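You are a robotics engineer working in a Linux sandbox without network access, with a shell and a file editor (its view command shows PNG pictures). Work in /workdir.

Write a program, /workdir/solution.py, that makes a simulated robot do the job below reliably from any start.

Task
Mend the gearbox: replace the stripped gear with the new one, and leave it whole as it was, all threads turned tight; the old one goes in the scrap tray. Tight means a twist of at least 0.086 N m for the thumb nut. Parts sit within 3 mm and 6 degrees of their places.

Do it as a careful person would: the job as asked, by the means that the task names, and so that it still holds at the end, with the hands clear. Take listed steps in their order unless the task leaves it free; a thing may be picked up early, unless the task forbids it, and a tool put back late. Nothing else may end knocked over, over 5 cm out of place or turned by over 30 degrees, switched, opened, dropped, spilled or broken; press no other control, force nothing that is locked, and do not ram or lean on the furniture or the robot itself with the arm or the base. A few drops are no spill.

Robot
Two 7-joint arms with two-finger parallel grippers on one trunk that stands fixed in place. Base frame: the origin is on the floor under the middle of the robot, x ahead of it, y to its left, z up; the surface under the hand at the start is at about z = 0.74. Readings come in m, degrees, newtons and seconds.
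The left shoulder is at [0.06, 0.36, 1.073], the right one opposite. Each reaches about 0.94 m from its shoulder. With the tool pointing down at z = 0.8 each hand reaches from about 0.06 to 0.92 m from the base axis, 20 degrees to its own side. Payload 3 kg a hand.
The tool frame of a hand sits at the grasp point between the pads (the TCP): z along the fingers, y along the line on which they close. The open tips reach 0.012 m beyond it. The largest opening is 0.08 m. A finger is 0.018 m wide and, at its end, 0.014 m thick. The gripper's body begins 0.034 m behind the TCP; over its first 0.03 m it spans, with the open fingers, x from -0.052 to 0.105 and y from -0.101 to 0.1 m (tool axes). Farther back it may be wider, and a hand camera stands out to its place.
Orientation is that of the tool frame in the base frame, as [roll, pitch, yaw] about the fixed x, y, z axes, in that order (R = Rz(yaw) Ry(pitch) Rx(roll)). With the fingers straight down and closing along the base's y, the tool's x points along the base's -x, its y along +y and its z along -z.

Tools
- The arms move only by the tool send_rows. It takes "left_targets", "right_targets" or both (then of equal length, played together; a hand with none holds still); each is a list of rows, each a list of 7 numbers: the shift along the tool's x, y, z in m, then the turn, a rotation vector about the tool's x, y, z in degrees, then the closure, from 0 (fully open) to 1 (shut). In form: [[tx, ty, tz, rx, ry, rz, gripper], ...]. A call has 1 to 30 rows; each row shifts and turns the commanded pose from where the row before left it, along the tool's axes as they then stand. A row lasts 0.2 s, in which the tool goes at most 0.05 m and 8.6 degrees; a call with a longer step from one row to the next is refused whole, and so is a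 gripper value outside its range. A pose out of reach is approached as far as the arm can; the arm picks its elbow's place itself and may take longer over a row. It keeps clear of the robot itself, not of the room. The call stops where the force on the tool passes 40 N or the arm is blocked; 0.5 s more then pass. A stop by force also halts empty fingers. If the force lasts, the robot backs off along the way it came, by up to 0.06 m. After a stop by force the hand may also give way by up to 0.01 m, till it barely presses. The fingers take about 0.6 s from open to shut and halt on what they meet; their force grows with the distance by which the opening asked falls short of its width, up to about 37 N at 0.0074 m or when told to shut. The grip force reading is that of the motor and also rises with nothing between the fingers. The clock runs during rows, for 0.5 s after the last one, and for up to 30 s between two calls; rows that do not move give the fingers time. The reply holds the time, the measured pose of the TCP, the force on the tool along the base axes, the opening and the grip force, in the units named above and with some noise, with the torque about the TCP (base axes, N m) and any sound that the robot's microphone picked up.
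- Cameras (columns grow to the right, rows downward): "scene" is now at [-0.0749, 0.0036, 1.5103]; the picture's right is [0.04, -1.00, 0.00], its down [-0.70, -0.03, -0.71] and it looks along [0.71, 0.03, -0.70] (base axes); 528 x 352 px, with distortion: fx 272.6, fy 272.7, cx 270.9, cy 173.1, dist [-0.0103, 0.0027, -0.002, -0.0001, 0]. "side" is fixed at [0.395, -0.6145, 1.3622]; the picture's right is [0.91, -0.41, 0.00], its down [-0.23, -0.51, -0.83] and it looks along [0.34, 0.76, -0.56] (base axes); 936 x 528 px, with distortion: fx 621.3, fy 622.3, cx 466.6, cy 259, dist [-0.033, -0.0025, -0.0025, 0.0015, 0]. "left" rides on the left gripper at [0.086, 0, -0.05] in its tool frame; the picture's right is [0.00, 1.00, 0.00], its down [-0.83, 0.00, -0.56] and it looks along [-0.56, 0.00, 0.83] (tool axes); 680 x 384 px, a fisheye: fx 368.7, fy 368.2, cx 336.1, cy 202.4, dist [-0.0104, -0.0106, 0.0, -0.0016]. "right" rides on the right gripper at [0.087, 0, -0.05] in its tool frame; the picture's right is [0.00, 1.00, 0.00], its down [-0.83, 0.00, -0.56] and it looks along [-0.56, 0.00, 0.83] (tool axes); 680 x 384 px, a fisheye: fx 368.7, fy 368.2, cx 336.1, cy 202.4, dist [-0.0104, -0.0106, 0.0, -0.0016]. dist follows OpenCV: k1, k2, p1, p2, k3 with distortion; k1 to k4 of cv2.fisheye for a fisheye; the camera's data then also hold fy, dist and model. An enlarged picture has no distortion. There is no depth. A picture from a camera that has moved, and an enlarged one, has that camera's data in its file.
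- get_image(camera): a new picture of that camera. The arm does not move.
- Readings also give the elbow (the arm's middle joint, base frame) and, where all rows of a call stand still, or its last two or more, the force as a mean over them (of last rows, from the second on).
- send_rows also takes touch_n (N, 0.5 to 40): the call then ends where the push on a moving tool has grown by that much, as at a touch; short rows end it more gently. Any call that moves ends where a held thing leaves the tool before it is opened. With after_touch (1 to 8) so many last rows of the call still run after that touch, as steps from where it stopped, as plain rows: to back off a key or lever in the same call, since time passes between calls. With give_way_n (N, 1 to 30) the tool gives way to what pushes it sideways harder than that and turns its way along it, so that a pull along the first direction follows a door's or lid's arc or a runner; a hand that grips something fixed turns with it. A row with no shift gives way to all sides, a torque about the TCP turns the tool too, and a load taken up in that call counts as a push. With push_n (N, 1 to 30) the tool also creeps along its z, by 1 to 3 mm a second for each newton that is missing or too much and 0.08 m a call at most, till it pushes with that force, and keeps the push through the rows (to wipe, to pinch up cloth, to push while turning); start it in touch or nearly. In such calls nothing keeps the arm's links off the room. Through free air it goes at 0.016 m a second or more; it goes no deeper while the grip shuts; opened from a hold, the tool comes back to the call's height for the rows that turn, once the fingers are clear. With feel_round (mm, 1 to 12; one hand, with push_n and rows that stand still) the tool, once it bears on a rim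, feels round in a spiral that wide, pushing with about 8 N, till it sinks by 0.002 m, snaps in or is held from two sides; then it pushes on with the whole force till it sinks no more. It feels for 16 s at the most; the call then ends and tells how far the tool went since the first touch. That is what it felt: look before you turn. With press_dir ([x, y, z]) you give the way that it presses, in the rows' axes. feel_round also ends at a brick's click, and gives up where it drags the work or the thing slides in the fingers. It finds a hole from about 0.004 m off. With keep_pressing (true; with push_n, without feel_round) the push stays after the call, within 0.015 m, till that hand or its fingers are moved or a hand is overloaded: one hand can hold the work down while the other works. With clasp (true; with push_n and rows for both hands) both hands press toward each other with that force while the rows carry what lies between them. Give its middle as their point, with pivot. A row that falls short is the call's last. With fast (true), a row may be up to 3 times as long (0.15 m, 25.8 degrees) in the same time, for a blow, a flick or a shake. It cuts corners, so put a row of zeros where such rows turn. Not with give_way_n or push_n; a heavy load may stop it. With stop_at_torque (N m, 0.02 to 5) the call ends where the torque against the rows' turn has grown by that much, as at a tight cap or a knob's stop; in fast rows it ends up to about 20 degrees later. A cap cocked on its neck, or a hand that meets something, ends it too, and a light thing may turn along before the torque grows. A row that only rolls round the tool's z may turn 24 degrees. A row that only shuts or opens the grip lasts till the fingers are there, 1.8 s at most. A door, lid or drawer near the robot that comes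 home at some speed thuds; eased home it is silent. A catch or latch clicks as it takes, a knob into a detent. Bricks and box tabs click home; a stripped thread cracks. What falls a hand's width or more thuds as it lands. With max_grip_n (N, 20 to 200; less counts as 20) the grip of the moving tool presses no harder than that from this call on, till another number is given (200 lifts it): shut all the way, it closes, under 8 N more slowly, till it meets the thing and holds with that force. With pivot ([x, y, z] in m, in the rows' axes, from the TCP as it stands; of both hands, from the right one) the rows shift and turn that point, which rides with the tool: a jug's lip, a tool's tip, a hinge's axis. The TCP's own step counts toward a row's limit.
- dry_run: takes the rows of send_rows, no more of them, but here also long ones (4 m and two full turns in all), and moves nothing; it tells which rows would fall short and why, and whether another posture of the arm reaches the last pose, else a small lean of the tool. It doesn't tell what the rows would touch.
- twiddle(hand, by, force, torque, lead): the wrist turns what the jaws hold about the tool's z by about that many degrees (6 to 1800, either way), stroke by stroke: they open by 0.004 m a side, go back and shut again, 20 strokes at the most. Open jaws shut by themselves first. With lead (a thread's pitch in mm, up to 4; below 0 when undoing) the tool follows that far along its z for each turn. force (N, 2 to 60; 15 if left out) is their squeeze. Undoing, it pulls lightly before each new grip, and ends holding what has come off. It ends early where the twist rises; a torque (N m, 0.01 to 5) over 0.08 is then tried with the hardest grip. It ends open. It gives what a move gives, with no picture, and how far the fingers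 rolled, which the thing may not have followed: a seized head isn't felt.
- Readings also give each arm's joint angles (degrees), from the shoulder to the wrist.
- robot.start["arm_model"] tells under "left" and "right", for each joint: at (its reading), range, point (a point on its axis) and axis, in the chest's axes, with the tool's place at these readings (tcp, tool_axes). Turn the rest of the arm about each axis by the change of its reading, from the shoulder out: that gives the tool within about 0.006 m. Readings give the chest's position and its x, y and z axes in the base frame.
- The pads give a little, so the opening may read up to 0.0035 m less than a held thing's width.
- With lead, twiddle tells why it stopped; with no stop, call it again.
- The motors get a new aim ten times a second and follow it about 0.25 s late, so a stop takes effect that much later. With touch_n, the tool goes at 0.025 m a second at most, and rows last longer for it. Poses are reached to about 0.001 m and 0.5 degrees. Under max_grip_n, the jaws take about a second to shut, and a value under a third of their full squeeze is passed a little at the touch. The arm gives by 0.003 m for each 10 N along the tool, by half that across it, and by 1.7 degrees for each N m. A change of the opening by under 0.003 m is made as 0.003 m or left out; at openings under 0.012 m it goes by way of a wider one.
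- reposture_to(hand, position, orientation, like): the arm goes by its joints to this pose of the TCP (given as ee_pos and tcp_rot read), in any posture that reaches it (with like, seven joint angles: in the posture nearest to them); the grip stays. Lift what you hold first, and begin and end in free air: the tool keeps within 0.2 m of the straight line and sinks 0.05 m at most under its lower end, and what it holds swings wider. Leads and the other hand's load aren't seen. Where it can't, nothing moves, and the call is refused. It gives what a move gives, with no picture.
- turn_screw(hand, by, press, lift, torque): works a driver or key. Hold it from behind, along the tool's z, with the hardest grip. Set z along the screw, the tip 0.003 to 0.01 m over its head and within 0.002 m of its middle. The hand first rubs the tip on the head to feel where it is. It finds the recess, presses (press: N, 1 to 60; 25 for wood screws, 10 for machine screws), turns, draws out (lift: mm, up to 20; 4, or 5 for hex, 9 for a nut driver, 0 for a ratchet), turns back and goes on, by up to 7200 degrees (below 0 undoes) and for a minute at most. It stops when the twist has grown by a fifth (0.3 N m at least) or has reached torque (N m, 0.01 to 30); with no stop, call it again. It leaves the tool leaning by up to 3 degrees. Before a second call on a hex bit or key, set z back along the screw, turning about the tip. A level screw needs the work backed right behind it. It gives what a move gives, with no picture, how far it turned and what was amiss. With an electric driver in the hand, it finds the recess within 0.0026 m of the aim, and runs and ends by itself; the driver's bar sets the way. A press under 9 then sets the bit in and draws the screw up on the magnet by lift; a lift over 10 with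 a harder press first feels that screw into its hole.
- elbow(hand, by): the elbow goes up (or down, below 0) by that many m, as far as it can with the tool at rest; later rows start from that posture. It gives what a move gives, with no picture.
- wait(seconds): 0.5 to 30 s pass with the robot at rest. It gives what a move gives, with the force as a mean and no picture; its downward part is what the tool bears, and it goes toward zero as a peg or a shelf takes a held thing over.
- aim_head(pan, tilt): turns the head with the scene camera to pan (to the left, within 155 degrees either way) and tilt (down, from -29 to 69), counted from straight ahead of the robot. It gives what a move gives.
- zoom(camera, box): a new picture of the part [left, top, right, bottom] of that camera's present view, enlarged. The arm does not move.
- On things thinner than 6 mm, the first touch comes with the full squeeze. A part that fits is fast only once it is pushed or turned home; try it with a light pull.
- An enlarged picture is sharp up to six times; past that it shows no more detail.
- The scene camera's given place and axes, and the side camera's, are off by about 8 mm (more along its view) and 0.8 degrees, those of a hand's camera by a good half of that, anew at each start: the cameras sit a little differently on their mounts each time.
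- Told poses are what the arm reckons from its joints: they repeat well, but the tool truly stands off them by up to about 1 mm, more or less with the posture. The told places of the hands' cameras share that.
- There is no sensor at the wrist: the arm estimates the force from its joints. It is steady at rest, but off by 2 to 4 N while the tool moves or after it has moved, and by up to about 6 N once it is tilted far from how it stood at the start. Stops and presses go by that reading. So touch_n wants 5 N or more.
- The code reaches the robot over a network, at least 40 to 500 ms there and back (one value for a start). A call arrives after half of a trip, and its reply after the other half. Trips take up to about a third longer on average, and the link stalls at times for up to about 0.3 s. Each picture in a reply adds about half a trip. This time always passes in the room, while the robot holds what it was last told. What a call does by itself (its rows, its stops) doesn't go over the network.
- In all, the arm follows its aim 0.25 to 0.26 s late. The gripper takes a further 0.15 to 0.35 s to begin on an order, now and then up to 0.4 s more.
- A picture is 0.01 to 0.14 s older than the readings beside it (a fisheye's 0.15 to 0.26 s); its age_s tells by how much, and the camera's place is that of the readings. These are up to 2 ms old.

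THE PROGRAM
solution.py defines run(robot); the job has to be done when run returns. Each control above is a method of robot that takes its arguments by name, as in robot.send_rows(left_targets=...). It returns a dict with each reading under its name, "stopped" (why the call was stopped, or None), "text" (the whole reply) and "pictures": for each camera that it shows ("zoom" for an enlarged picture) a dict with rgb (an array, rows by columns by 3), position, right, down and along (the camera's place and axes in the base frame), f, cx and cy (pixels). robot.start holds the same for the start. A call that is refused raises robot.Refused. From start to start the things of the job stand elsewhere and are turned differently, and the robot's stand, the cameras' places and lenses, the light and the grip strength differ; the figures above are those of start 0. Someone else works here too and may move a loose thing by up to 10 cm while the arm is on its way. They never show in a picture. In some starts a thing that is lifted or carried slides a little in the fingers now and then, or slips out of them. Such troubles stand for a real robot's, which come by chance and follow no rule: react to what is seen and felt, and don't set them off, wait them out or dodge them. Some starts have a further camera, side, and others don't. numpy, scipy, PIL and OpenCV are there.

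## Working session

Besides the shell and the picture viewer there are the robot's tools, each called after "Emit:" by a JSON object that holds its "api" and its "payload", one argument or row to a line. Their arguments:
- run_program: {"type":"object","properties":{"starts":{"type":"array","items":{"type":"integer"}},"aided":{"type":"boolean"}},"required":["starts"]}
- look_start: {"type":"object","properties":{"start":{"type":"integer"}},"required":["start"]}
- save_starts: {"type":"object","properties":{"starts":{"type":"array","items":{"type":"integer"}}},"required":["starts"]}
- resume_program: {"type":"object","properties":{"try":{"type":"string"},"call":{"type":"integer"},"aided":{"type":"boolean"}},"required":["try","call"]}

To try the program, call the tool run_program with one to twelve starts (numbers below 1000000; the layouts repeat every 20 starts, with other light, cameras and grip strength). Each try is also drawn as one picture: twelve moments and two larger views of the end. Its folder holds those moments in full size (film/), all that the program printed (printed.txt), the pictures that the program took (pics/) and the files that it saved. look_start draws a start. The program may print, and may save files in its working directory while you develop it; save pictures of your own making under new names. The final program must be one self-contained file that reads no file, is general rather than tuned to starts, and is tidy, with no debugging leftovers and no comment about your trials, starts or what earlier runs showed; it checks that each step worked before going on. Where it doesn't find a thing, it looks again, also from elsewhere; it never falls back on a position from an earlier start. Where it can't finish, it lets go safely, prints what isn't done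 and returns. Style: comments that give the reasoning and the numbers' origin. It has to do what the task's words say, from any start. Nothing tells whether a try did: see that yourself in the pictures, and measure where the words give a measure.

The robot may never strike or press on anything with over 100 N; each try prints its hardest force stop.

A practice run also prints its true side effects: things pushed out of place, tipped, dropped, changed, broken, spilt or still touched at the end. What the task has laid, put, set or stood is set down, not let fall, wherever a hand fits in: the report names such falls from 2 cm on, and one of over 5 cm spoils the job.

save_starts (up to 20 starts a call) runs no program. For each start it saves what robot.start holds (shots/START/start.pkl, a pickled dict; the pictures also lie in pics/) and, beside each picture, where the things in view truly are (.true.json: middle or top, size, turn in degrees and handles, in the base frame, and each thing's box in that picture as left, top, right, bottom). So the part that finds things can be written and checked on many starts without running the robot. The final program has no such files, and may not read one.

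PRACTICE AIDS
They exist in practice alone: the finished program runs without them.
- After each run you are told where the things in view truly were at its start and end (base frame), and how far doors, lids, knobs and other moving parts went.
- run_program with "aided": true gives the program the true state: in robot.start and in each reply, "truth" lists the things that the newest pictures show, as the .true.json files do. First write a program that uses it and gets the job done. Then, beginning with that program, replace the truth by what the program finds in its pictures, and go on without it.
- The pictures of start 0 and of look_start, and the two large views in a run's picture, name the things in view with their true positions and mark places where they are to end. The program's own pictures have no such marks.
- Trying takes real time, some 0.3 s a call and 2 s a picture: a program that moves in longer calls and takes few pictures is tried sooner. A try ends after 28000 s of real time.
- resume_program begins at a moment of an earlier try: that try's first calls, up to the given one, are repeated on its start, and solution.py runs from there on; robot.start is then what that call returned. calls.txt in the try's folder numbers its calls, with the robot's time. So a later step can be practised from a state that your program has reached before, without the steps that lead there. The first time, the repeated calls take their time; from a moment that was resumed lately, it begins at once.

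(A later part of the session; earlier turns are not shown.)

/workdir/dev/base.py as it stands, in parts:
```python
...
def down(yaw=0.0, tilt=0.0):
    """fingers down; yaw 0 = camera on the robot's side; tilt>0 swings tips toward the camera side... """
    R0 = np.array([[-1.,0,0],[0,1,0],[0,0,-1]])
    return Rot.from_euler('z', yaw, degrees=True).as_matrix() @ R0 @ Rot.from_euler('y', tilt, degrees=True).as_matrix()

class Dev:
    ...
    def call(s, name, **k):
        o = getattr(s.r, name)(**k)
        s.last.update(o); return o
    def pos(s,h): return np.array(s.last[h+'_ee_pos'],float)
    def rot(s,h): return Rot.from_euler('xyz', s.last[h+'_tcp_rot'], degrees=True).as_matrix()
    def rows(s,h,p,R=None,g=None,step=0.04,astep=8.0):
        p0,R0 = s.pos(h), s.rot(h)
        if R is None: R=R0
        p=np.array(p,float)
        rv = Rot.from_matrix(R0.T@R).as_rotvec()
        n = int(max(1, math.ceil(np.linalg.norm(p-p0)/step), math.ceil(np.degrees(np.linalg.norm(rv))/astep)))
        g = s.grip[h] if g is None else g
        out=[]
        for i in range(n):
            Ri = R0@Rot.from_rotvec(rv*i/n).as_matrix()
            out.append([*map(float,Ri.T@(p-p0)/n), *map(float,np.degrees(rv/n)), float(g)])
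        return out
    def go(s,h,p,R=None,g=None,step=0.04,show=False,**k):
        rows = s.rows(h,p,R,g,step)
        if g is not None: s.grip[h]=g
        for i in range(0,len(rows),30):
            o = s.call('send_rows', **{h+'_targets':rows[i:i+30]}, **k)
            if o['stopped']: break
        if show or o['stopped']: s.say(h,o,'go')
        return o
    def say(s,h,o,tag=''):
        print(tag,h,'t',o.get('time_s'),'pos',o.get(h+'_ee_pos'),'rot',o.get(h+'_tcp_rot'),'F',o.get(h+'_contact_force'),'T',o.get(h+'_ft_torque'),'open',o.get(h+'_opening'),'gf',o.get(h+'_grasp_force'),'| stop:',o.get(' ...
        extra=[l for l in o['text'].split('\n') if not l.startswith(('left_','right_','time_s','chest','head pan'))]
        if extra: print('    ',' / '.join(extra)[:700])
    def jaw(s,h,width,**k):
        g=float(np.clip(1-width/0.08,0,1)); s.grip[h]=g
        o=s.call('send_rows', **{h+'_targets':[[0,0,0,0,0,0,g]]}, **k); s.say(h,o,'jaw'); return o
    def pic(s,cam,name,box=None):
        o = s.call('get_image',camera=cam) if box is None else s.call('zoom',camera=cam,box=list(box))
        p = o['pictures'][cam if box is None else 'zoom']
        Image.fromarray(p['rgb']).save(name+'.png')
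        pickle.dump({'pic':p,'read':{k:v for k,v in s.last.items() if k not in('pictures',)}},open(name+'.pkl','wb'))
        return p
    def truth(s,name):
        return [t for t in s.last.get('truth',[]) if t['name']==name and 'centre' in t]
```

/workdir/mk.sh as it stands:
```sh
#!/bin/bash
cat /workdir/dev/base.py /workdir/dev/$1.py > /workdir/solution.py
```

Emit:
{"api": "resume_program", "payload": {
  "try": "003_start0",
  "call": 12,
  "aided": true
}}

```text
start 0: the program ran to its end; ended at 249 s after 40 calls; force stops 0; side effects: gb nut2 is still touched; picture: runs/004_start0/film.png
truly, at the start (base frame, m): new gear middle [0.648, 0.153, 0.754], turned 41.0 degrees; gearbox cover middle [0.692, 0.004, 0.829], turned -90.0 degrees; thumb nut middle [0.692, 0.057, 0.852], turned -90.0 degrees; thumb nut middle [0.692, -0.049, 0.852], turned -90.0 degrees; scrap tray top [0.644, -0.179, 0.744], turned 100.0 degrees; scrap tray middle [0.644, -0.179, 0.751], turned -80.0 degrees; spot lamp middle [0.592, 0.49, 0.765], turned -90.0 degrees; model jerry can middle [0.659, 0.494, 0.772], turned -90.0 degrees; inner ring middle [0.68, -0.306, 0.753], turned -90.0 degrees; spot lamp middle [0.592, 0.54, 0.765], turned -90.0 degrees; rear rim half middle [0.68, -0.399, 0.773], turned -90.0 degrees; model jerry can middle [0.659, 0.562, 0.772], turned -90.0 degrees; cooler lid middle [0.737, 0.515, 0.755], turned -90.0 degrees
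truly, at the end (base frame, m): new gear middle [0.648, 0.153, 0.754], turned 41.0 degrees; gearbox cover middle [0.692, 0.004, 0.829], turned -90.0 degrees; thumb nut middle [0.692, 0.057, 0.852], turned -90.0 degrees; thumb nut middle [0.692, -0.049, 0.892], turned 60.0 degrees; scrap tray top [0.644, -0.179, 0.744], turned 100.0 degrees; scrap tray middle [0.644, -0.179, 0.751], turned -80.0 degrees; inner ring middle [0.68, -0.306, 0.753], turned -90.0 degrees; gearbox leaflet middle [1.011, -0.041, 0.873], turned -93.0 degrees; crawler tyre middle [0.81, -0.351, 0.76], turned -90.0 degrees; spot lamp middle [0.592, 0.49, 0.765], turned -90.0 degrees; rear rim half middle [0.68, -0.399, 0.773], turned -90.0 degrees; spot lamp middle [0.592, 0.54, 0.765], turned -90.0 degrees; model jerry can middle [0.659, 0.494, 0.772], turned -90.0 degrees; spot lamp middle [0.592, 0.59, 0.765], turned -90.0 degrees; model jerry can middle [0.659, 0.562, 0.772], turned -90.0 degrees
-7.8, 47.2, 43.7, 88.0, -35.9, 58.7, -194.7]
(0, -0.0003) 226.3 [0.6923, -0.0494, 0.9022] [179.8, -0.9, 60.1] [-0.9, 1.1, 0.1] [-7.8, 47.2, 43.7, 88.0, -35.9, 58.7, -194.7]
(0, -0.0003) 227.5 [0.6922, -0.0482, 0.902] [179.8, -0.9, 60.1] [-0.9, 0.7, 0.0] [-7.7, 47.2, 43.7, 87.8, -35.9, 58.8, -194.7]
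(0, 0, -0.002) 228.7 [0.6916, -0.0487, 0.9043] [179.8, -0.9, 60.1] [-1.1, -0.3, -1.1] [-7.8, 47.0, 43.9, 88.0, -35.8, 58.9, -194.7]
(0, 0, -0.002) 229.8 [0.6917, -0.0485, 0.9064] [179.8, -0.9, 60.1] [-0.1, 0.2, -1.0] [-7.9, 46.8, 44.0, 88.0, -35.7, 59.1, -194.7]
(0, 0, -0.002) 230.9 [0.6917, -0.0484, 0.9085] [179.8, -0.9, 60.1] [0.2, -0.7, -1.7] [-7.9, 46.6, 44.1, 87.9, -35.6, 59.2, -194.8]
(0, 0, 0.002) 232.1 [0.6918, -0.0485, 0.9057] [179.8, -0.9, 60.1] [0.8, -0.3, 0.5] [-7.8, 46.9, 43.9, 88.0, -35.7, 59.0, -194.7]
(0, 0, 0.002) 233.2 [0.6917, -0.0485, 0.9037] [179.8, -0.9, 60.1] [0.9, -0.3, 0.9] [-7.8, 47.0, 43.8, 88.0, -35.8, 58.9, -194.7]
(0, 0, 0.002) 234.3 [0.6917, -0.0486, 0.9017] [179.8, -0.9, 60.1] [-0.8, 0.4, 1.1] [-7.7, 47.2, 43.7, 88.0, -35.9, 58.7, -194.6]
(0, 0, 0, 0.2) 235.5 [0.6918, -0.0486, 0.9018] [179.8, -0.9, 60.1] [-0.8, 0.3, 1.2] [-7.7, 47.2, 43.7, 88.0, -35.9, 58.7, -194.6]
(0, 0, 0, 0.2) 236.6 [0.6919, -0.0488, 0.9018] [-179.5, -1.1, 60.1] [0.3, -0.2, 0.0] [-8.0, 47.4, 44.0, 87.8, -35.4, 58.9, -195.1]
(0, 0, 0, 0.2) 237.7 [0.6916, -0.0483, 0.902] [-179.7, -1.0, 60.1] [0.5, 0.3, -0.2] [-7.9, 47.3, 43.9, 87.9, -35.6, 58.8, -195.0]
(0, 0, 0, -0.2) 238.8 [0.6916, -0.0483, 0.902] [-179.7, -1.0, 60.1] [0.7, 0.2, -0.2] [-7.9, 47.3, 43.9, 87.9, -35.6, 58.8, -195.0]
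(0, 0, 0, -0.2) 239.9 [0.6916, -0.0483, 0.902] [-179.7, -1.0, 60.1] [0.8, 0.1, 0.1] [-7.9, 47.3, 43.9, 87.9, -35.6, 58.8, -195.0]
(0, 0, 0, -0.2) 241.1 [0.6916, -0.0483, 0.902] [-179.7, -1.0, 60.1] [0.7, 0.4, -0.1] [-7.9, 47.3, 43.9, 87.9, -35.6, 58.8, -195.0]
(0, 0, -0.02) 242.2 [0.6914, -0.049, 0.922] [-180.0, -0.8, 60.2] [0.6, 0.1, -0.1] [-8.3, 45.6, 44.7, 87.6, -34.8, 60.7, -195.3]
(0, 0, 0.02) 243.3 [0.6914, -0.0486, 0.9025] [179.8, -0.8, 60.2] [0.3, -0.4, 0.2] [-7.7, 47.1, 43.7, 88.0, -35.9, 58.9, -194.8]
(0, 0, -0.02) 244.5 [0.6912, -0.049, 0.9226] [179.9, -0.8, 60.2] [1.1, 0.1, -1.1] [-8.2, 45.5, 44.7, 87.7, -34.7, 60.7, -195.3]
(0, 0, 0.02) 245.7 [0.6919, -0.0485, 0.9027] [179.8, -0.8, 60.2] [-0.4, -0.3, -0.4] [-7.6, 47.1, 43.6, 87.8, -35.8, 58.9, -194.8]
(0,) 248.7 [0.6918, -0.0486, 0.9025] [179.9, -0.7, 60.2] [-0.5, -0.6, -0.8] [-7.6, 47.1, 43.6, 87.8, -35.8, 59.0, -194.8]
```

```bash
cd /workdir/runs; ls; cat $(ls -d */ | tail -1)printed.txt | cut -c1-330
```

```text
002_start0
003_start0
004_start0
tw right t 200.4 pos [0.6917, -0.0485, 0.8717] rot [179.8, -0.9, 60.1] F [-0.2, -0.1, -2.2] T [0.18, -0.04, -0.13] open 0.018 gf 18.1 | stop: it has come off its thread and is still held
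     fingers rolled: -720.0 / strokes: 5 / stopped: it has come off its thread and is still held
[{'name': 'thumb nut', 'centre': [0.692, 0.057, 0.852], 'size': [0.018, 0.018, 0.012], 'yaw': -90.0, 'tilt': 0, 'foot_top_z': [0.846, 0.858]}, {'name': 'thumb nut', 'centre': [0.692, -0.049, 0.862], 'size': [0.018, 0.018, 0.012], 'yaw': 60.0, 'tilt': 1, 'foot_top_z': [0.855, 0.868]}]
[{'name': 'thumb nut', 'centre': [0.692, 0.057, 0.852], 'size': [0.018, 0.018, 0.012], 'yaw': -90.0, 'tilt': 0, 'foot_top_z': [0.846, 0.858]}, {'name': 'thumb nut', 'centre': [0.692, -0.049, 0.862], 'size': [0.018, 0.018, 0.012], 'yaw': 60.0, 'tilt': 1, 'foot_top_z': [0.855, 0.868]}]
go right t 203.7 pos [0.6915, -0.049, 0.902] rot [179.8, -0.9, 60.1] F [0.4, 0.2, -2.2] T [0.09, -0.1, -0.08] open 0.018 gf 37.1 | stop: None
     right joints allow a turn about the tool's z of: [350.0, -20.0]
[{'name': 'thumb nut', 'centre': [0.692, 0.057, 0.852], 'size': [0.018, 0.018, 0.012], 'yaw': -90.0, 'tilt': 0, 'foot_top_z': [0.846, 0.858]}, {'name': 'thumb nut', 'centre': [0.692, -0.049, 0.892], 'size': [0.018, 0.018, 0.012], 'yaw': 60.0, 'tilt': 1, 'foot_top_z': [0.886, 0.898]}]
(0,) 205.8 [0.6915, -0.0488, 0.9021] [179.8, -0.9, 60.1] [0.2, 0.2, -2.0] [-7.8, 47.1, 43.8, 88.1, -35.9, 58.7, -194.6]
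(0,) 207.0 [0.6915, -0.0489, 0.9021] [179.8, -0.9, 60.1] [0.0, 0.0, -2.2] [-7.8, 47.1, 43.8, 88.1, -35.9, 58.7, -194.6]
(0,) 208.9 [0.6915, -0.0489, 0.9021] [179.8, -0.9, 60.1] [0.0, -0.2, -2.2] [-7.8, 47.1, 43.8, 88.1, -35.9, 58.7, -194.6]
(0.0003,) 210.1 [0.6915, -0.0488, 0.9021] [179.8, -0.9, 60.1] [0.1, -0.1, -2.1] [-7.8, 47.1, 43.8, 88.1, -35.9, 58.7, -194.6]
(0.0003,) 211.2 [0.6924, -0.0481, 0.9021] [179.8, -0.9, 60.1] [-0.4, -0.1, -1.4] [-7.7, 47.2, 43.7, 87.8, -36.0, 58.8, -194.7]
(0.0003,) 212.4 [0.6924, -0.048, 0.9022] [179.8, -0.9, 60.1] [-0.4, 0.1, -1.4] [-7.7, 47.2, 43.7, 87.8, -35.9, 58.8, -194.7]
(0.0003,) 213.5 [0.6924, -0.0471, 0.9023] [179.8, -0.9, 60.1] [-0.1, 0.3, -1.3] [-7.5, 47.3, 43.7, 87.7, -36.0, 58.9, -194.6]
(-0.0003,) 214.6 [0.6925, -0.0471, 0.9023] [179.8, -0.9, 60.1] [-0.4, 0.3, -1.3] [-7.5, 47.3, 43.7, 87.7, -36.0, 58.8, -194.6]
(-0.0003,) 215.8 [0.6925, -0.0483, 0.9019] [179.8, -0.9, 60.1] [-0.7, 1.0, -0.8] [-7.7, 47.2, 43.7, 87.8, -35.9, 58.8, -194.7]
(-0.0003,) 216.9 [0.6924, -0.0482, 0.9019] [179.8, -0.9, 60.1] [-0.8, 1.0, -0.7] [-7.7, 47.2, 43.7, 87.8, -35.9, 58.8, -194.7]
(-0.0003,) 218.0 [0.6924, -0.0482, 0.9019] [179.8, -0.9, 60.1] [-0.9, 0.9, -0.8] [-7.7, 47.2, 43.7, 87.8, -35.9, 58.8, -194.7]
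(0, 0.0003) 219.2 [0.6924, -0.0483, 0.9019] [179.8, -0.9, 60.1] [-0.7, 0.9, -0.7] [-7.7, 47.2, 43.7, 87.8, -35.9, 58.8, -194.7]
(0, 0.0003) 220.3 [0.6924, -0.0483, 0.9019] [179.8, -0.9, 60.1] [-0.7, 0.8, -0.9] [-7.7, 47.2, 43.7, 87.8, -35.9, 58.8, -194.7]
(0, 0.0003) 221.5 [0.6923, -0.0494, 0.9022] [179.8, -0.9, 60.1] [-0.7, 1.0, 0.1] [-7.8, 47.2, 43.7, 88.0, -35.9, 58.7, -194.7]
(0, 0.0003) 222.8 [0.6923, -0.0494, 0.9022] [179.8, -0.9, 60.1] [-0.7, 0.9, 0.1] [-7.8, 47.2, 43.7, 88.0, -35.9, 58.7, -194.7]
(0, -0.0003) 224.0 [0.6923, -0.0494, 0.9022] [179.8, -0.9, 60.1] [-0.8, 1.1, 0.2] [-7.8, 47.2, 43.7, 88.0, -35.9, 58.7, -194.7]
(0, -0.0003) 225.1 [0.6923, -0.0494, 0.9022] [179.8, -0.9, 60.1] [-0.7, 1.0, 0.0] [-7.8, 47.2, 43.7, 88.0, -35.9, 58.7, -194.7]
(0, -0.0003) 226.3 [0.6923, -0.0494, 0.9022] [179.8, -0.9, 60.1] [-0.9, 1.1, 0.1] [-7.8, 47.2, 43.7, 88.0, -35.9, 58.7, -194.7]
(0, -0.0003) 227.5 [0.6922, -0.0482, 0.902] [179.8, -0.9, 60.1] [-0.9, 0.7, 0.0] [-7.7, 47.2, 43.7, 87.8, -35.9, 58.8, -194.7]
(0, 0, -0.002) 228.7 [0.6916, -0.0487, 0.9043] [179.8, -0.9, 60.1] [-1.1, -0.3, -1.1] [-7.8, 47.0, 43.9, 88.0, -35.8, 58.9, -194.7]
(0, 0, -0.002) 229.8 [0.6917, -0.0485, 0.9064] [179.8, -0.9, 60.1] [-0.1, 0.2, -1.0] [-7.9, 46.8, 44.0, 88.0, -35.7, 59.1, -194.7]
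(0, 0, -0.002) 230.9 [0.6917, -0.0484, 0.9085] [179.8, -0.9, 60.1] [0.2, -0.7, -1.7] [-7.9, 46.6, 44.1, 87.9, -35.6, 59.2, -194.8]
(0, 0, 0.002) 232.1 [0.6918, -0.0485, 0.9057] [179.8, -0.9, 60.1] [0.8, -0.3, 0.5] [-7.8, 46.9, 43.9, 88.0, -35.7, 59.0, -194.7]
(0, 0, 0.002) 233.2 [0.6917, -0.0485, 0.9037] [179.8, -0.9, 60.1] [0.9, -0.3, 0.9] [-7.8, 47.0, 43.8, 88.0, -35.8, 58.9, -194.7]
(0, 0, 0.002) 234.3 [0.6917, -0.0486, 0.9017] [179.8, -0.9, 60.1] [-0.8, 0.4, 1.1] [-7.7, 47.2, 43.7, 88.0, -35.9, 58.7, -194.6]
(0, 0, 0, 0.2) 235.5 [0.6918, -0.0486, 0.9018] [179.8, -0.9, 60.1] [-0.8, 0.3, 1.2] [-7.7, 47.2, 43.7, 88.0, -35.9, 58.7, -194.6]
(0, 0, 0, 0.2) 236.6 [0.6919, -0.0488, 0.9018] [-179.5, -1.1, 60.1] [0.3, -0.2, 0.0] [-8.0, 47.4, 44.0, 87.8, -35.4, 58.9, -195.1]
(0, 0, 0, 0.2) 237.7 [0.6916, -0.0483, 0.902] [-179.7, -1.0, 60.1] [0.5, 0.3, -0.2] [-7.9, 47.3, 43.9, 87.9, -35.6, 58.8, -195.0]
(0, 0, 0, -0.2) 238.8 [0.6916, -0.0483, 0.902] [-179.7, -1.0, 60.1] [0.7, 0.2, -0.2] [-7.9, 47.3, 43.9, 87.9, -35.6, 58.8, -195.0]
(0, 0, 0, -0.2) 239.9 [0.6916, -0.0483, 0.902] [-179.7, -1.0, 60.1] [0.8, 0.1, 0.1] [-7.9, 47.3, 43.9, 87.9, -35.6, 58.8, -195.0]
(0, 0, 0, -0.2) 241.1 [0.6916, -0.0483, 0.902] [-179.7, -1.0, 60.1] [0.7, 0.4, -0.1] [-7.9, 47.3, 43.9, 87.9, -35.6, 58.8, -195.0]
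(0, 0, -0.02) 242.2 [0.6914, -0.049, 0.922] [-180.0, -0.8, 60.2] [0.6, 0.1, -0.1] [-8.3, 45.6, 44.7, 87.6, -34.8, 60.7, -195.3]
(0, 0, 0.02) 243.3 [0.6914, -0.0486, 0.9025] [179.8, -0.8, 60.2] [0.3, -0.4, 0.2] [-7.7, 47.1, 43.7, 88.0, -35.9, 58.9, -194.8]
(0, 0, -0.02) 244.5 [0.6912, -0.049, 0.9226] [179.9, -0.8, 60.2] [1.1, 0.1, -1.1] [-8.2, 45.5, 44.7, 87.7, -34.7, 60.7, -195.3]
(0, 0, 0.02) 245.7 [0.6919, -0.0485, 0.9027] [179.8, -0.8, 60.2] [-0.4, -0.3, -0.4] [-7.6, 47.1, 43.6, 87.8, -35.8, 58.9, -194.8]
(0,) 248.7 [0.6918, -0.0486, 0.9025] [179.9, -0.7, 60.2] [-0.5, -0.6, -0.8] [-7.6, 47.1, 43.6, 87.8, -35.8, 59.0, -194.8]
```

```bash
cd /workdir; python3 - <<'E'
s=open('dev/base.py').read()
s=s.replace("s.n=0\n","s.n=0; s.cmd={}\n")
s=s.replace("        s.last.update(o); return o\n","""        s.last.update(o)
        if name=='twiddle': s.cmd.pop(k['hand'],None)
        if name=='send_rows':
            for h in ('left','right'):
                if h+'_targets' in k:
                    if o['stopped'] or 'push_n' in k or 'give_way_n' in k or h not in s.cmd: s.cmd.pop(h,None); continue
                    p,R=s.cmd[h]
                    for r in k[h+'_targets']:
                        p=p+R@np.array(r[:3]); R=R@Rot.from_rotvec(r[3:6],degrees=True).as_matrix()
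                    s.cmd[h]=(p,R)
        return o
    def c(s,h):
        if h not in s.cmd: s.cmd[h]=(s.pos(h),s.rot(h))
        return s.cmd[h]
""")
s=s.replace("p0,R0 = s.pos(h), s.rot(h)","p0,R0 = s.c(h)")
s=s.replace("'chest','head pan'","'chest','head pan','right joints','left joints'")
open('dev/base.py','w').write(s)
E
cat > dev/e4.py <<'E'
def run(robot):
    d=Dev(robot); h='right'
    d.go(h,[0.6,-0.08,0.93],down(150))
    d.go(h,[0.52,-0.12,0.80],down(90),show=True)
    d.go(h,[0.52,-0.12,0.765],show=True)
    d.go(h,[0.52,-0.12,0.750],step=0.002,touch_n=5,show=True)
    d.jaw(h,0.04)
    d.go(h,[0.52,-0.12,0.80],show=True); print(d.truth('thumb nut'))
    d.go(h,[0.52,-0.12,0.92])
    d.go(h,[0.692,0.057,0.90],down(0),show=True)
    d.go(h,[0.692,0.057,0.90],down(-60),show=True)
    z=0.8595
    d.go(h,[0.692,0.057,z],step=0.01,show=True)
    for k in range(9):
        g=1-0.026/0.08
        rows=[[0,0,0,0,0,0,1.0]]+[[0,0,-0.0008*24/360,0,0,-24,1.0]]*12
        o=d.call('send_rows',right_targets=rows,max_grip_n=30 if k==0 else 20); d.say(h,o,'stroke'); print(o[h+'_joint angles'])
        if k>=5:
            o=d.call('send_rows',right_targets=[[0,0,-0.001,0,0,0,1.0]]*2+[[0]*6+[1.0]]*2); d.say(h,o,'pull')
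            o=d.call('send_rows',right_targets=[[0,0,0.001,0,0,0,1.0]]*2); 
        d.pic(h,'c%d'%k,[240,230,440,384]); print([t['centre']+[t['yaw']] for t in d.truth('thumb nut')])
        if k==8: break
        rows=[[0,0,0,0,0,0,g]]+[[0,0,0,0,0,24,g]]*12
        o=d.call('send_rows',right_targets=rows); d.say(h,o,'back')
    d.grip[h]=1
    d.go(h,d.c(h)[0]+[0,0,0.03],step=0.005,touch_n=10,show=True)
E
./mk.sh e4
```

```text
(no output)
```

Emit:
{"api": "resume_program", "payload": {
  "try": "004_start0",
  "call": 4,
  "aided": true
}}

```text
start 0: the program ran to its end; ended at 123 s after 45 calls; force stops 0; side effects: gb nut1 is still touched; picture: runs/005_start0/film.png
truly, at the start (base frame, m): new gear middle [0.648, 0.153, 0.754], turned 41.0 degrees; gearbox cover middle [0.692, 0.004, 0.829], turned -90.0 degrees; thumb nut middle [0.692, 0.057, 0.852], turned -90.0 degrees; thumb nut middle [0.692, -0.049, 0.852], turned -90.0 degrees; scrap tray top [0.644, -0.179, 0.744], turned 100.0 degrees; scrap tray middle [0.644, -0.179, 0.751], turned -80.0 degrees; spot lamp middle [0.592, 0.49, 0.765], turned -90.0 degrees; model jerry can middle [0.659, 0.494, 0.772], turned -90.0 degrees; inner ring middle [0.68, -0.306, 0.753], turned -90.0 degrees; spot lamp middle [0.592, 0.54, 0.765], turned -90.0 degrees; rear rim half middle [0.68, -0.399, 0.773], turned -90.0 degrees; model jerry can middle [0.659, 0.562, 0.772], turned -90.0 degrees; cooler lid middle [0.737, 0.515, 0.755], turned -90.0 degrees
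truly, at the end (base frame, m): new gear middle [0.648, 0.153, 0.754], turned 41.0 degrees; gearbox cover middle [0.692, 0.004, 0.829], turned -90.0 degrees; thumb nut middle [0.693, 0.057, 0.888], turned 3.0 degrees; thumb nut middle [0.692, -0.049, 0.852], turned -90.0 degrees; scrap tray top [0.644, -0.179, 0.744], turned 100.0 degrees; scrap tray middle [0.644, -0.179, 0.751], turned -80.0 degrees; gearbox leaflet middle [1.011, -0.041, 0.873], turned -93.0 degrees; spot lamp middle [0.592, 0.49, 0.765], turned -90.0 degrees; spot lamp middle [0.592, 0.54, 0.765], turned -90.0 degrees; inner ring middle [0.68, -0.306, 0.753], turned -90.0 degrees; model jerry can middle [0.659, 0.494, 0.772], turned -90.0 degrees; spot lamp middle [0.592, 0.59, 0.765], turned -90.0 degrees; model jerry can middle [0.659, 0.562, 0.772], turned -90.0 degrees; crawler tyre middle [0.81, -0.351, 0.76], turned -90.0 degrees
3.2, -2.5, -2.1] T [0.11, 0.05, -0.05] open 0.018 gf 18.2 | stop: None
[9.8, 58.9, 37.5, 68.2, -35.6, 64.1, -179.3]
[[0.692, 0.057, 0.855, -87.0], [0.692, -0.049, 0.852, -90.0]]
back right t 75.8 pos [0.6921, 0.0575, 0.8643] rot [-180.0, -0.1, 119.6] F [0.4, 0.5, -0.5] T [0.0, 0.02, 0.13] open 0.026 gf 0.0 | stop: None
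stroke right t 79.8 pos [0.6921, 0.0577, 0.8654] rot [-179.9, 0.1, 48.2] F [-2.5, -0.7, -0.5] T [0.02, -0.1, -0.03] open 0.0192 gf 17.2 | stop: None
[9.4, 59.2, 38.3, 68.0, -36.1, 64.4, -179.3]
pull right t 81.5 pos [0.6921, 0.0577, 0.8655] rot [180.0, 0.2, 47.9] F [0.6, 0.5, -5.7] T [0.02, -0.08, -0.02] open 0.0192 gf 17.2 | stop: None
[[0.692, 0.057, 0.856, -161.0], [0.692, -0.049, 0.852, -90.0]]
back right t 87.6 pos [0.6929, 0.0579, 0.8659] rot [-179.7, -0.1, 119.6] F [-0.2, 0.2, -0.7] T [0.0, -0.02, 0.07] open 0.0264 gf 0.1 | stop: None
stroke right t 91.8 pos [0.6922, 0.0575, 0.8667] rot [-179.9, 0.1, 48.1] F [0.3, 0.5, 0.7] T [-0.03, -0.08, 0.02] open 0.0183 gf 17.9 | stop: None
[9.8, 58.9, 37.7, 68.0, -35.4, 64.4, -179.4]
pull right t 93.7 pos [0.6922, 0.0575, 0.8667] rot [-179.9, 0.2, 48.0] F [1.3, 0.7, -4.2] T [0.04, -0.01, 0.01] open 0.018 gf 17.6 | stop: None
[[0.692, 0.057, 0.856, 137.0], [0.692, -0.049, 0.852, -90.0]]
back right t 100.0 pos [0.6923, 0.0579, 0.8667] rot [-179.6, 0.2, 119.7] F [-0.8, 0.3, -0.4] T [0.09, -0.09, 0.14] open 0.026 gf 0.1 | stop: None
stroke right t 104.2 pos [0.692, 0.0575, 0.8686] rot [-180.0, 0.4, 48.3] F [0.1, -0.5, -1.0] T [0.04, 0.03, 0.01] open 0.0192 gf 18.1 | stop: None
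[9.4, 59.2, 38.7, 67.7, -36.4, 65.2, -179.2]
pull right t 105.9 pos [0.692, 0.0576, 0.8699] rot [-180.0, 0.4, 48.0] F [0.3, -0.4, -1.8] T [0.07, 0.07, -0.11] open 0.0192 gf 17.8 | stop: None
[[0.692, 0.057, 0.858, 65.0], [0.692, -0.049, 0.852, -90.0]]
back right t 112.2 pos [0.6928, 0.0573, 0.8685] rot [-179.9, -0.1, 119.3] F [0.4, 0.1, -1.6] T [0.1, 0.06, -0.02] open 0.0264 gf 0.0 | stop: None
stroke right t 116.4 pos [0.6919, 0.0572, 0.8691] rot [180.0, 0.3, 48.3] F [-1.1, 0.7, -0.1] T [-0.08, -0.04, 0.0] open 0.018 gf 17.4 | stop: None
[9.7, 58.8, 37.9, 67.9, -35.7, 64.9, -179.5]
pull right t 118.2 pos [0.6923, 0.0574, 0.8711] rot [180.0, 0.4, 48.1] F [-3.3, 0.2, -1.5] T [0.02, -0.11, -0.05] open 0.018 gf 17.9 | stop: None
[[0.692, 0.057, 0.857, 3.0], [0.692, -0.049, 0.852, -90.0]]
go right t 122.9 pos [0.6925, 0.0574, 0.8996] rot [180.0, 0.3, 48.0] F [0.4, -0.8, -1.5] T [0.01, -0.04, -0.12] open 0.018 gf 18.0 | stop: None
```

```bash
cd /workdir/runs; ls; head -20 004_start0/calls.txt; 
```

```text
002_start0
003_start0
004_start0
005_start0
1 2.7 s send_rows
2 6.1 s send_rows
3 7.4 s send_rows
4 7.8 s get_image
5 9.8 s send_rows
6 10.9 s send_rows
7 11.4 s zoom
8 76.2 s twiddle
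9 76.7 s zoom
10 141.3 s twiddle
11 141.8 s zoom
12 142.7 s zoom
13 200.4 s twiddle
14 200.8 s zoom
15 203.7 s send_rows
16 204.1 s zoom
17 205.8 s send_rows
18 207.0 s send_rows
19 208.9 s send_rows
20 210.1 s send_rows
```

```bash
cd /workdir; sed -n 1,22p runs/005_start0/printed.txt | cut -c1-200; cat >> dev/base.py <<'E'

def unscrew(d,h,xy):
    d.go(h,[*xy,0.90],down(0),g=0.5)
    d.go(h,[*xy,0.90],down(-60))
    d.go(h,[*xy,0.8595],step=0.01,show=True)
    for k in range(8):
        g=1-0.026/0.08
        rows=[[0,0,0,0,0,0,1.0]]+[[0,0,-0.0008*24/360,0,0,-24,1.0]]*12
        o=d.call('send_rows',**{h+'_targets':rows},max_grip_n=30 if k==0 else 20)
        if k==7: break
        rows=[[0,0,0,0,0,0,g]]+[[0,0,0,0,0,24,g]]*12
        o=d.call('send_rows',**{h+'_targets':rows})
    d.grip[h]=1
    d.go(h,d.c(h)[0]+[0,0,0.03],step=0.005,touch_n=10,show=True)

def setdown(d,h,xy,z,w=0.04,R=None):
    R=down(90) if R is None else R
    d.go(h,[*d.pos(h)[:2],0.92],R)
    d.go(h,[*xy,0.92],R)
    d.go(h,[*xy,z+0.008])
    d.go(h,[*xy,z-0.008],step=0.002,touch_n=5,show=True)
    d.jaw(h,w)
    d.go(h,[*xy,0.92])
E
cat > dev/e5.py <<'E'
def run(robot):
    d=Dev(robot); h='right'
    setdown(d,h,[0.52,-0.12],0.753); print(d.truth('thumb nut'))
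    unscrew(d,h,[0.692,-0.049])
    setdown(d,h,[0.47,-0.12],0.753); print(d.truth('thumb nut'))
    d.go(h,[0.692,0.004,0.92],down(90),g=0.0)
    d.pic(h,'d0',[170,60,510,384])
    d.go(h,[0.692,0.004,0.838],step=0.01,show=True)
    d.jaw(h,0.0,max_grip_n=30)
    d.pic(h,'d1')
    d.go(h,[0.692,0.004,0.90],step=0.005,touch_n=10,show=True)
    d.pic(h,'d2');d.pic(h,'d3',[170,100,510,384])
    d.pic('scene','d4',[245,130,315,190]);d.pic('side','d5',[420,220,560,360])
    d.go(h,[0.692,0.004,0.92])
    setdown(d,h,[0.50,0.03],0.766,w=0.08); print(d.last['truth'])
    d.go(h,[0.692,0.004,0.96],down(0),g=0.0)
    d.pic(h,'d6',[236,50,436,250]);print(d.last['truth'])
    d.go(h,[0.692,0.004,0.87],down(0),g=0.0)
    d.pic(h,'d7',[170,120,510,384])
    d.go(h,[0.692,0.004,0.9])
    d.go(h,[0.55,0.004,0.9])
    d.go(h,[0.64,0.004,0.89],down(0,-40),g=0.0)
    d.go(h,[0.5,-0.2,1.0],down(0))
    d.pic('scene','d8',[260,145,300,180]);d.pic('side','d9',[430,260,530,360]);print(d.last['truth'])
E
./mk.sh e5
```

```text
go right t 13.4 pos [0.5197, -0.121, 0.8008] rot [-179.9, 0.0, -89.9] F [1.2, 0.7, -0.3] T [0.04, 0.19, -0.04] open 0.04 gf 0.0 | stop: None
go right t 14.6 pos [0.5197, -0.121, 0.7657] rot [-179.9, 0.0, -89.9] F [0.8, -1.3, -0.5] T [0.16, 0.01, 0.07] open 0.04 gf 0.1 | stop: None
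go right t 17.5 pos [0.5203, -0.1214, 0.7523] rot [180.0, 0.0, -90.0] F [0.2, -0.3, 1.1] T [0.06, 0.05, 0.11] open 0.04 gf 0.1 | stop: stopped in row 8 (right hand): the force on the tool changed by a
     stopped in row 8 (right hand): the force on the tool changed by as much as was asked; the commanded pose now lies on the row's line, as far along as the tool got
jaw right t 18.6 pos [0.5203, -0.1214, 0.7523] rot [-179.9, 0.0, -89.9] F [0.0, -0.5, 1.0] T [0.08, 0.04, 0.11] open 0.04 gf 0.1 | stop: None
go right t 20.0 pos [0.52, -0.1192, 0.7996] rot [-179.9, 0.0, -89.9] F [0.7, -0.1, -0.8] T [0.1, -0.03, -0.07] open 0.04 gf 0.0 | stop: None
[{'name': 'thumb nut', 'centre': [0.692, 0.057, 0.852], 'size': [0.018, 0.018, 0.012], 'yaw': -90.0, 'tilt': 0, 'foot_top_z': [0.846, 0.858]}, {'name': 'thumb nut', 'centre': [0.692, -0.049, 0.852], '
go right t 24.9 pos [0.6928, 0.0578, 0.9001] rot [-179.8, -0.2, 179.7] F [-1.2, -0.5, -0.5] T [0.12, -0.15, 0.06] open 0.04 gf 0.2 | stop: None
go right t 27.5 pos [0.692, 0.0578, 0.899] rot [-179.9, 0.1, 119.8] F [-0.3, -0.3, -1.0] T [0.04, -0.02, 0.02] open 0.04 gf 0.0 | stop: None
go right t 29.5 pos [0.6921, 0.0575, 0.8586] rot [-179.9, 0.1, 119.8] F [-0.5, 0.0, 0.3] T [-0.1, -0.04, 0.09] open 0.04 gf 0.1 | stop: None
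stroke right t 33.9 pos [0.6921, 0.0579, 0.8592] rot [179.7, 0.1, 48.3] F [1.1, -0.7, -1.4] T [0.25, 0.2, 0.11] open 0.0186 gf 27.0 | stop: None
[9.0, 60.1, 39.2, 68.0, -37.8, 64.2, -178.6]
[[0.692, 0.057, 0.853, -176.0], [0.692, -0.049, 0.852, -90.0]]
back right t 38.7 pos [0.6929, 0.0574, 0.8601] rot [-179.9, 0.0, 119.3] F [1.3, -0.5, -0.9] T [0.01, 0.21, -0.04] open 0.026 gf 0.1 | stop: None
stroke right t 42.9 pos [0.6919, 0.0576, 0.8605] rot [179.8, 0.0, 47.9] F [-1.6, 0.0, 1.0] T [0.06, -0.21, -0.02] open 0.0192 gf 17.5 | stop: None
[9.5, 59.5, 38.1, 68.3, -36.6, 63.8, -178.6]
[[0.692, 0.057, 0.853, 110.0], [0.692, -0.049, 0.852, -90.0]]
back right t 47.5 pos [0.692, 0.0577, 0.8607] rot [-180.0, 0.1, 119.2] F [-0.2, -0.4, 0.6] T [0.16, -0.11, 0.17] open 0.0264 gf 0.0 | stop: None
stroke right t 51.8 pos [0.6912, 0.0567, 0.8617] rot [179.8, 0.2, 48.3] F [-4.0, -3.1, -1.9] T [0.0, 0.02, 0.0] open 0.018 gf 18.1 | stop: None
[9.1, 59.5, 38.7, 68.3, -37.1, 64.2, -178.9]
[[0.692, 0.057, 0.854, 48.0], [0.692, -0.049, 0.852, -90.0]]
back right t 57.3 pos [0.6923, 0.0574, 0.8617] rot [-179.8, -0.2, 119.2] F [0.3, 0.0, 0.6] T [0.12, 0.13, -0.02] open 0.026 gf 0.2 | stop: None
```

Emit:
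{"api": "resume_program", "payload": {
  "try": "005_start0",
  "call": 45,
  "aided": true
}}

```text
start 0: the program ran to its end; ended at 263 s after 58 calls; force stops 0; side effects: none; picture: runs/006_start0/film.png
truly, at the start (base frame, m): new gear middle [0.648, 0.153, 0.754], turned 41.0 degrees; gearbox cover middle [0.692, 0.004, 0.829], turned -90.0 degrees; thumb nut middle [0.692, 0.057, 0.852], turned -90.0 degrees; thumb nut middle [0.692, -0.049, 0.852], turned -90.0 degrees; scrap tray top [0.644, -0.179, 0.744], turned 100.0 degrees; scrap tray middle [0.644, -0.179, 0.751], turned -80.0 degrees; spot lamp middle [0.592, 0.49, 0.765], turned -90.0 degrees; model jerry can middle [0.659, 0.494, 0.772], turned -90.0 degrees; inner ring middle [0.68, -0.306, 0.753], turned -90.0 degrees; spot lamp middle [0.592, 0.54, 0.765], turned -90.0 degrees; rear rim half middle [0.68, -0.399, 0.773], turned -90.0 degrees; model jerry can middle [0.659, 0.562, 0.772], turned -90.0 degrees; cooler lid middle [0.737, 0.515, 0.755], turned -90.0 degrees
truly, at the end (base frame, m): new gear middle [0.648, 0.153, 0.754], turned 41.0 degrees; output gear middle [0.692, -0.017, 0.823], turned -90.0 degrees; brass spacer middle [0.692, -0.017, 0.837], turned -90.0 degrees; gearbox cover middle [0.501, 0.031, 0.757], turned -90.0 degrees; thumb nut middle [0.52, -0.119, 0.746], turned -135.0 degrees; thumb nut middle [0.47, -0.119, 0.746], turned -103.0 degrees; stripped gear middle [0.692, 0.013, 0.819], turned -90.0 degrees; scrap tray top [0.644, -0.179, 0.744], turned 100.0 degrees; scrap tray middle [0.644, -0.179, 0.751], turned -80.0 degrees; inner ring middle [0.68, -0.306, 0.753], turned -90.0 degrees; rear rim half middle [0.68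, -0.399, 0.773], turned -90.0 degrees; spot lamp middle [0.592, 0.49, 0.765], turned -90.0 degrees; spot lamp middle [0.592, 0.54, 0.765], turned -90.0 degrees; model jerry can middle [0.659, 0.494, 0.772], turned -90.0 degrees; spot lamp middle [0.592, 0.59, 0.765], turned -90.0 degrees; crawler tyre middle [0.81, -0.351, 0.76], turned -90.0 degrees
', 'centre': [0.592, 0.59, 0.765], 'size': [0.022, 0.016, 0.032], 'yaw': -90.0, 'tilt': 0, 'foot_top_z': [0.749, 0.781]}, {'name': 'model jerry can', 'centre': [0.659, 0.562, 0.772], 'size': [0.035, 0.017, 0.047], 'yaw': -90.0, 'tilt': 0, 'foot_top_z': [0.749, 0.796]}]
[{'name': 'new gear', 'centre': [0.648, 0.153, 0.754], 'size': [0.037, 0.037, 0.028], 'yaw': 41.0, 'tilt': 0, 'foot_top_z': [0.74, 0.768]}, {'name': 'output gear', 'centre': [0.692, -0.017, 0.823], 'size': [0.041, 0.041, 0.017], 'yaw': -90.0, 'tilt': 0, 'foot_top_z': [0.815, 0.832]}, {'name': 'brass spacer', 'centre': [0.692, -0.017, 0.837], 'size': [0.013, 0.013, 0.01], 'yaw': -90.0, 'tilt': 0, 'foot_top_z': [0.832, 0.842]}, {'name': 'gearbox cover', 'centre': [0.501, 0.031, 0.757], 'size': [0.124, 0.056, 0.034], 'yaw': -90.0, 'tilt': 0, 'foot_top_z': [0.74, 0.774]}, {'name': 'thumb nut', 'centre': [0.52, -0.119, 0.746], 'size': [0.018, 0.018, 0.012], 'yaw': -135.0, 'tilt': 0, 'foot_top_z': [0.74, 0.752]}, {'name': 'thumb nut', 'centre': [0.47, -0.119, 0.746], 'size': [0.018, 0.018, 0.012], 'yaw': -103.0, 'tilt': 0, 'foot_top_z': [0.74, 0.752]}, {'name': 'stripped gear', 'centre': [0.692, 0.013, 0.819], 'size': [0.037, 0.037, 0.028], 'yaw': -90.0, 'tilt': 0, 'foot_top_z': [0.805, 0.833]}, {'name': 'scrap tray', 'top': [0.644, -0.179, 0.744], 'size': [0.09, 0.09], 'yaw': 100.0}, {'name': 'scrap tray', 'centre': [0.644, -0.179, 0.751], 'size': [0.1, 0.1, 0.022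], 'yaw': -80.0, 'tilt': 0, 'foot_top_z': [0.74, 0.762]}, {'name': 'inner ring', 'centre': [0.68, -0.306, 0.753], 'size': [0.053, 0.053, 0.026], 'yaw': -90.0, 'tilt': 0, 'foot_top_z': [0.74, 0.766]}, {'name': 'rear rim half', 'centre': [0.68, -0.399, 0.773], 'size': [0.06, 0.06, 0.066], 'yaw': -90.0, 'tilt': 0, 'foot_top_z': [0.74, 0.806]}, {'name': 'spot lamp', 'centre': [0.592, 0.49, 0.765], 'size': [0.022, 0.016, 0.032], 'yaw': -90.0, 'tilt': 0, 'foot_top_z': [0.749, 0.781]}, {'name': 'spot lamp', 'centre': [0.592, 0.54, 0.765], 'size': [0.022, 0.016, 0.032], 'yaw': -90.0, 'tilt': 0, 'foot_top_z': [0.749, 0.781]}, {'name': 'model jerry can', 'centre': [0.659, 0.494, 0.772], 'size': [0.035, 0.017, 0.047], 'yaw': -90.0, 'tilt': 0, 'foot_top_z': [0.749, 0.796]}, {'name': 'spot lamp', 'centre': [0.592, 0.59, 0.765], 'size': [0.022, 0.016, 0.032], 'yaw': -90.0, 'tilt': 0, 'foot_top_z': [0.749, 0.781]}, {'name': 'crawler tyre', 'centre': [0.81, -0.351, 0.76], 'size': [0.12, 0.12, 0.04], 'yaw': -90.0, 'tilt': 0, 'foot_top_z': [0.74, 0.78]}]
```

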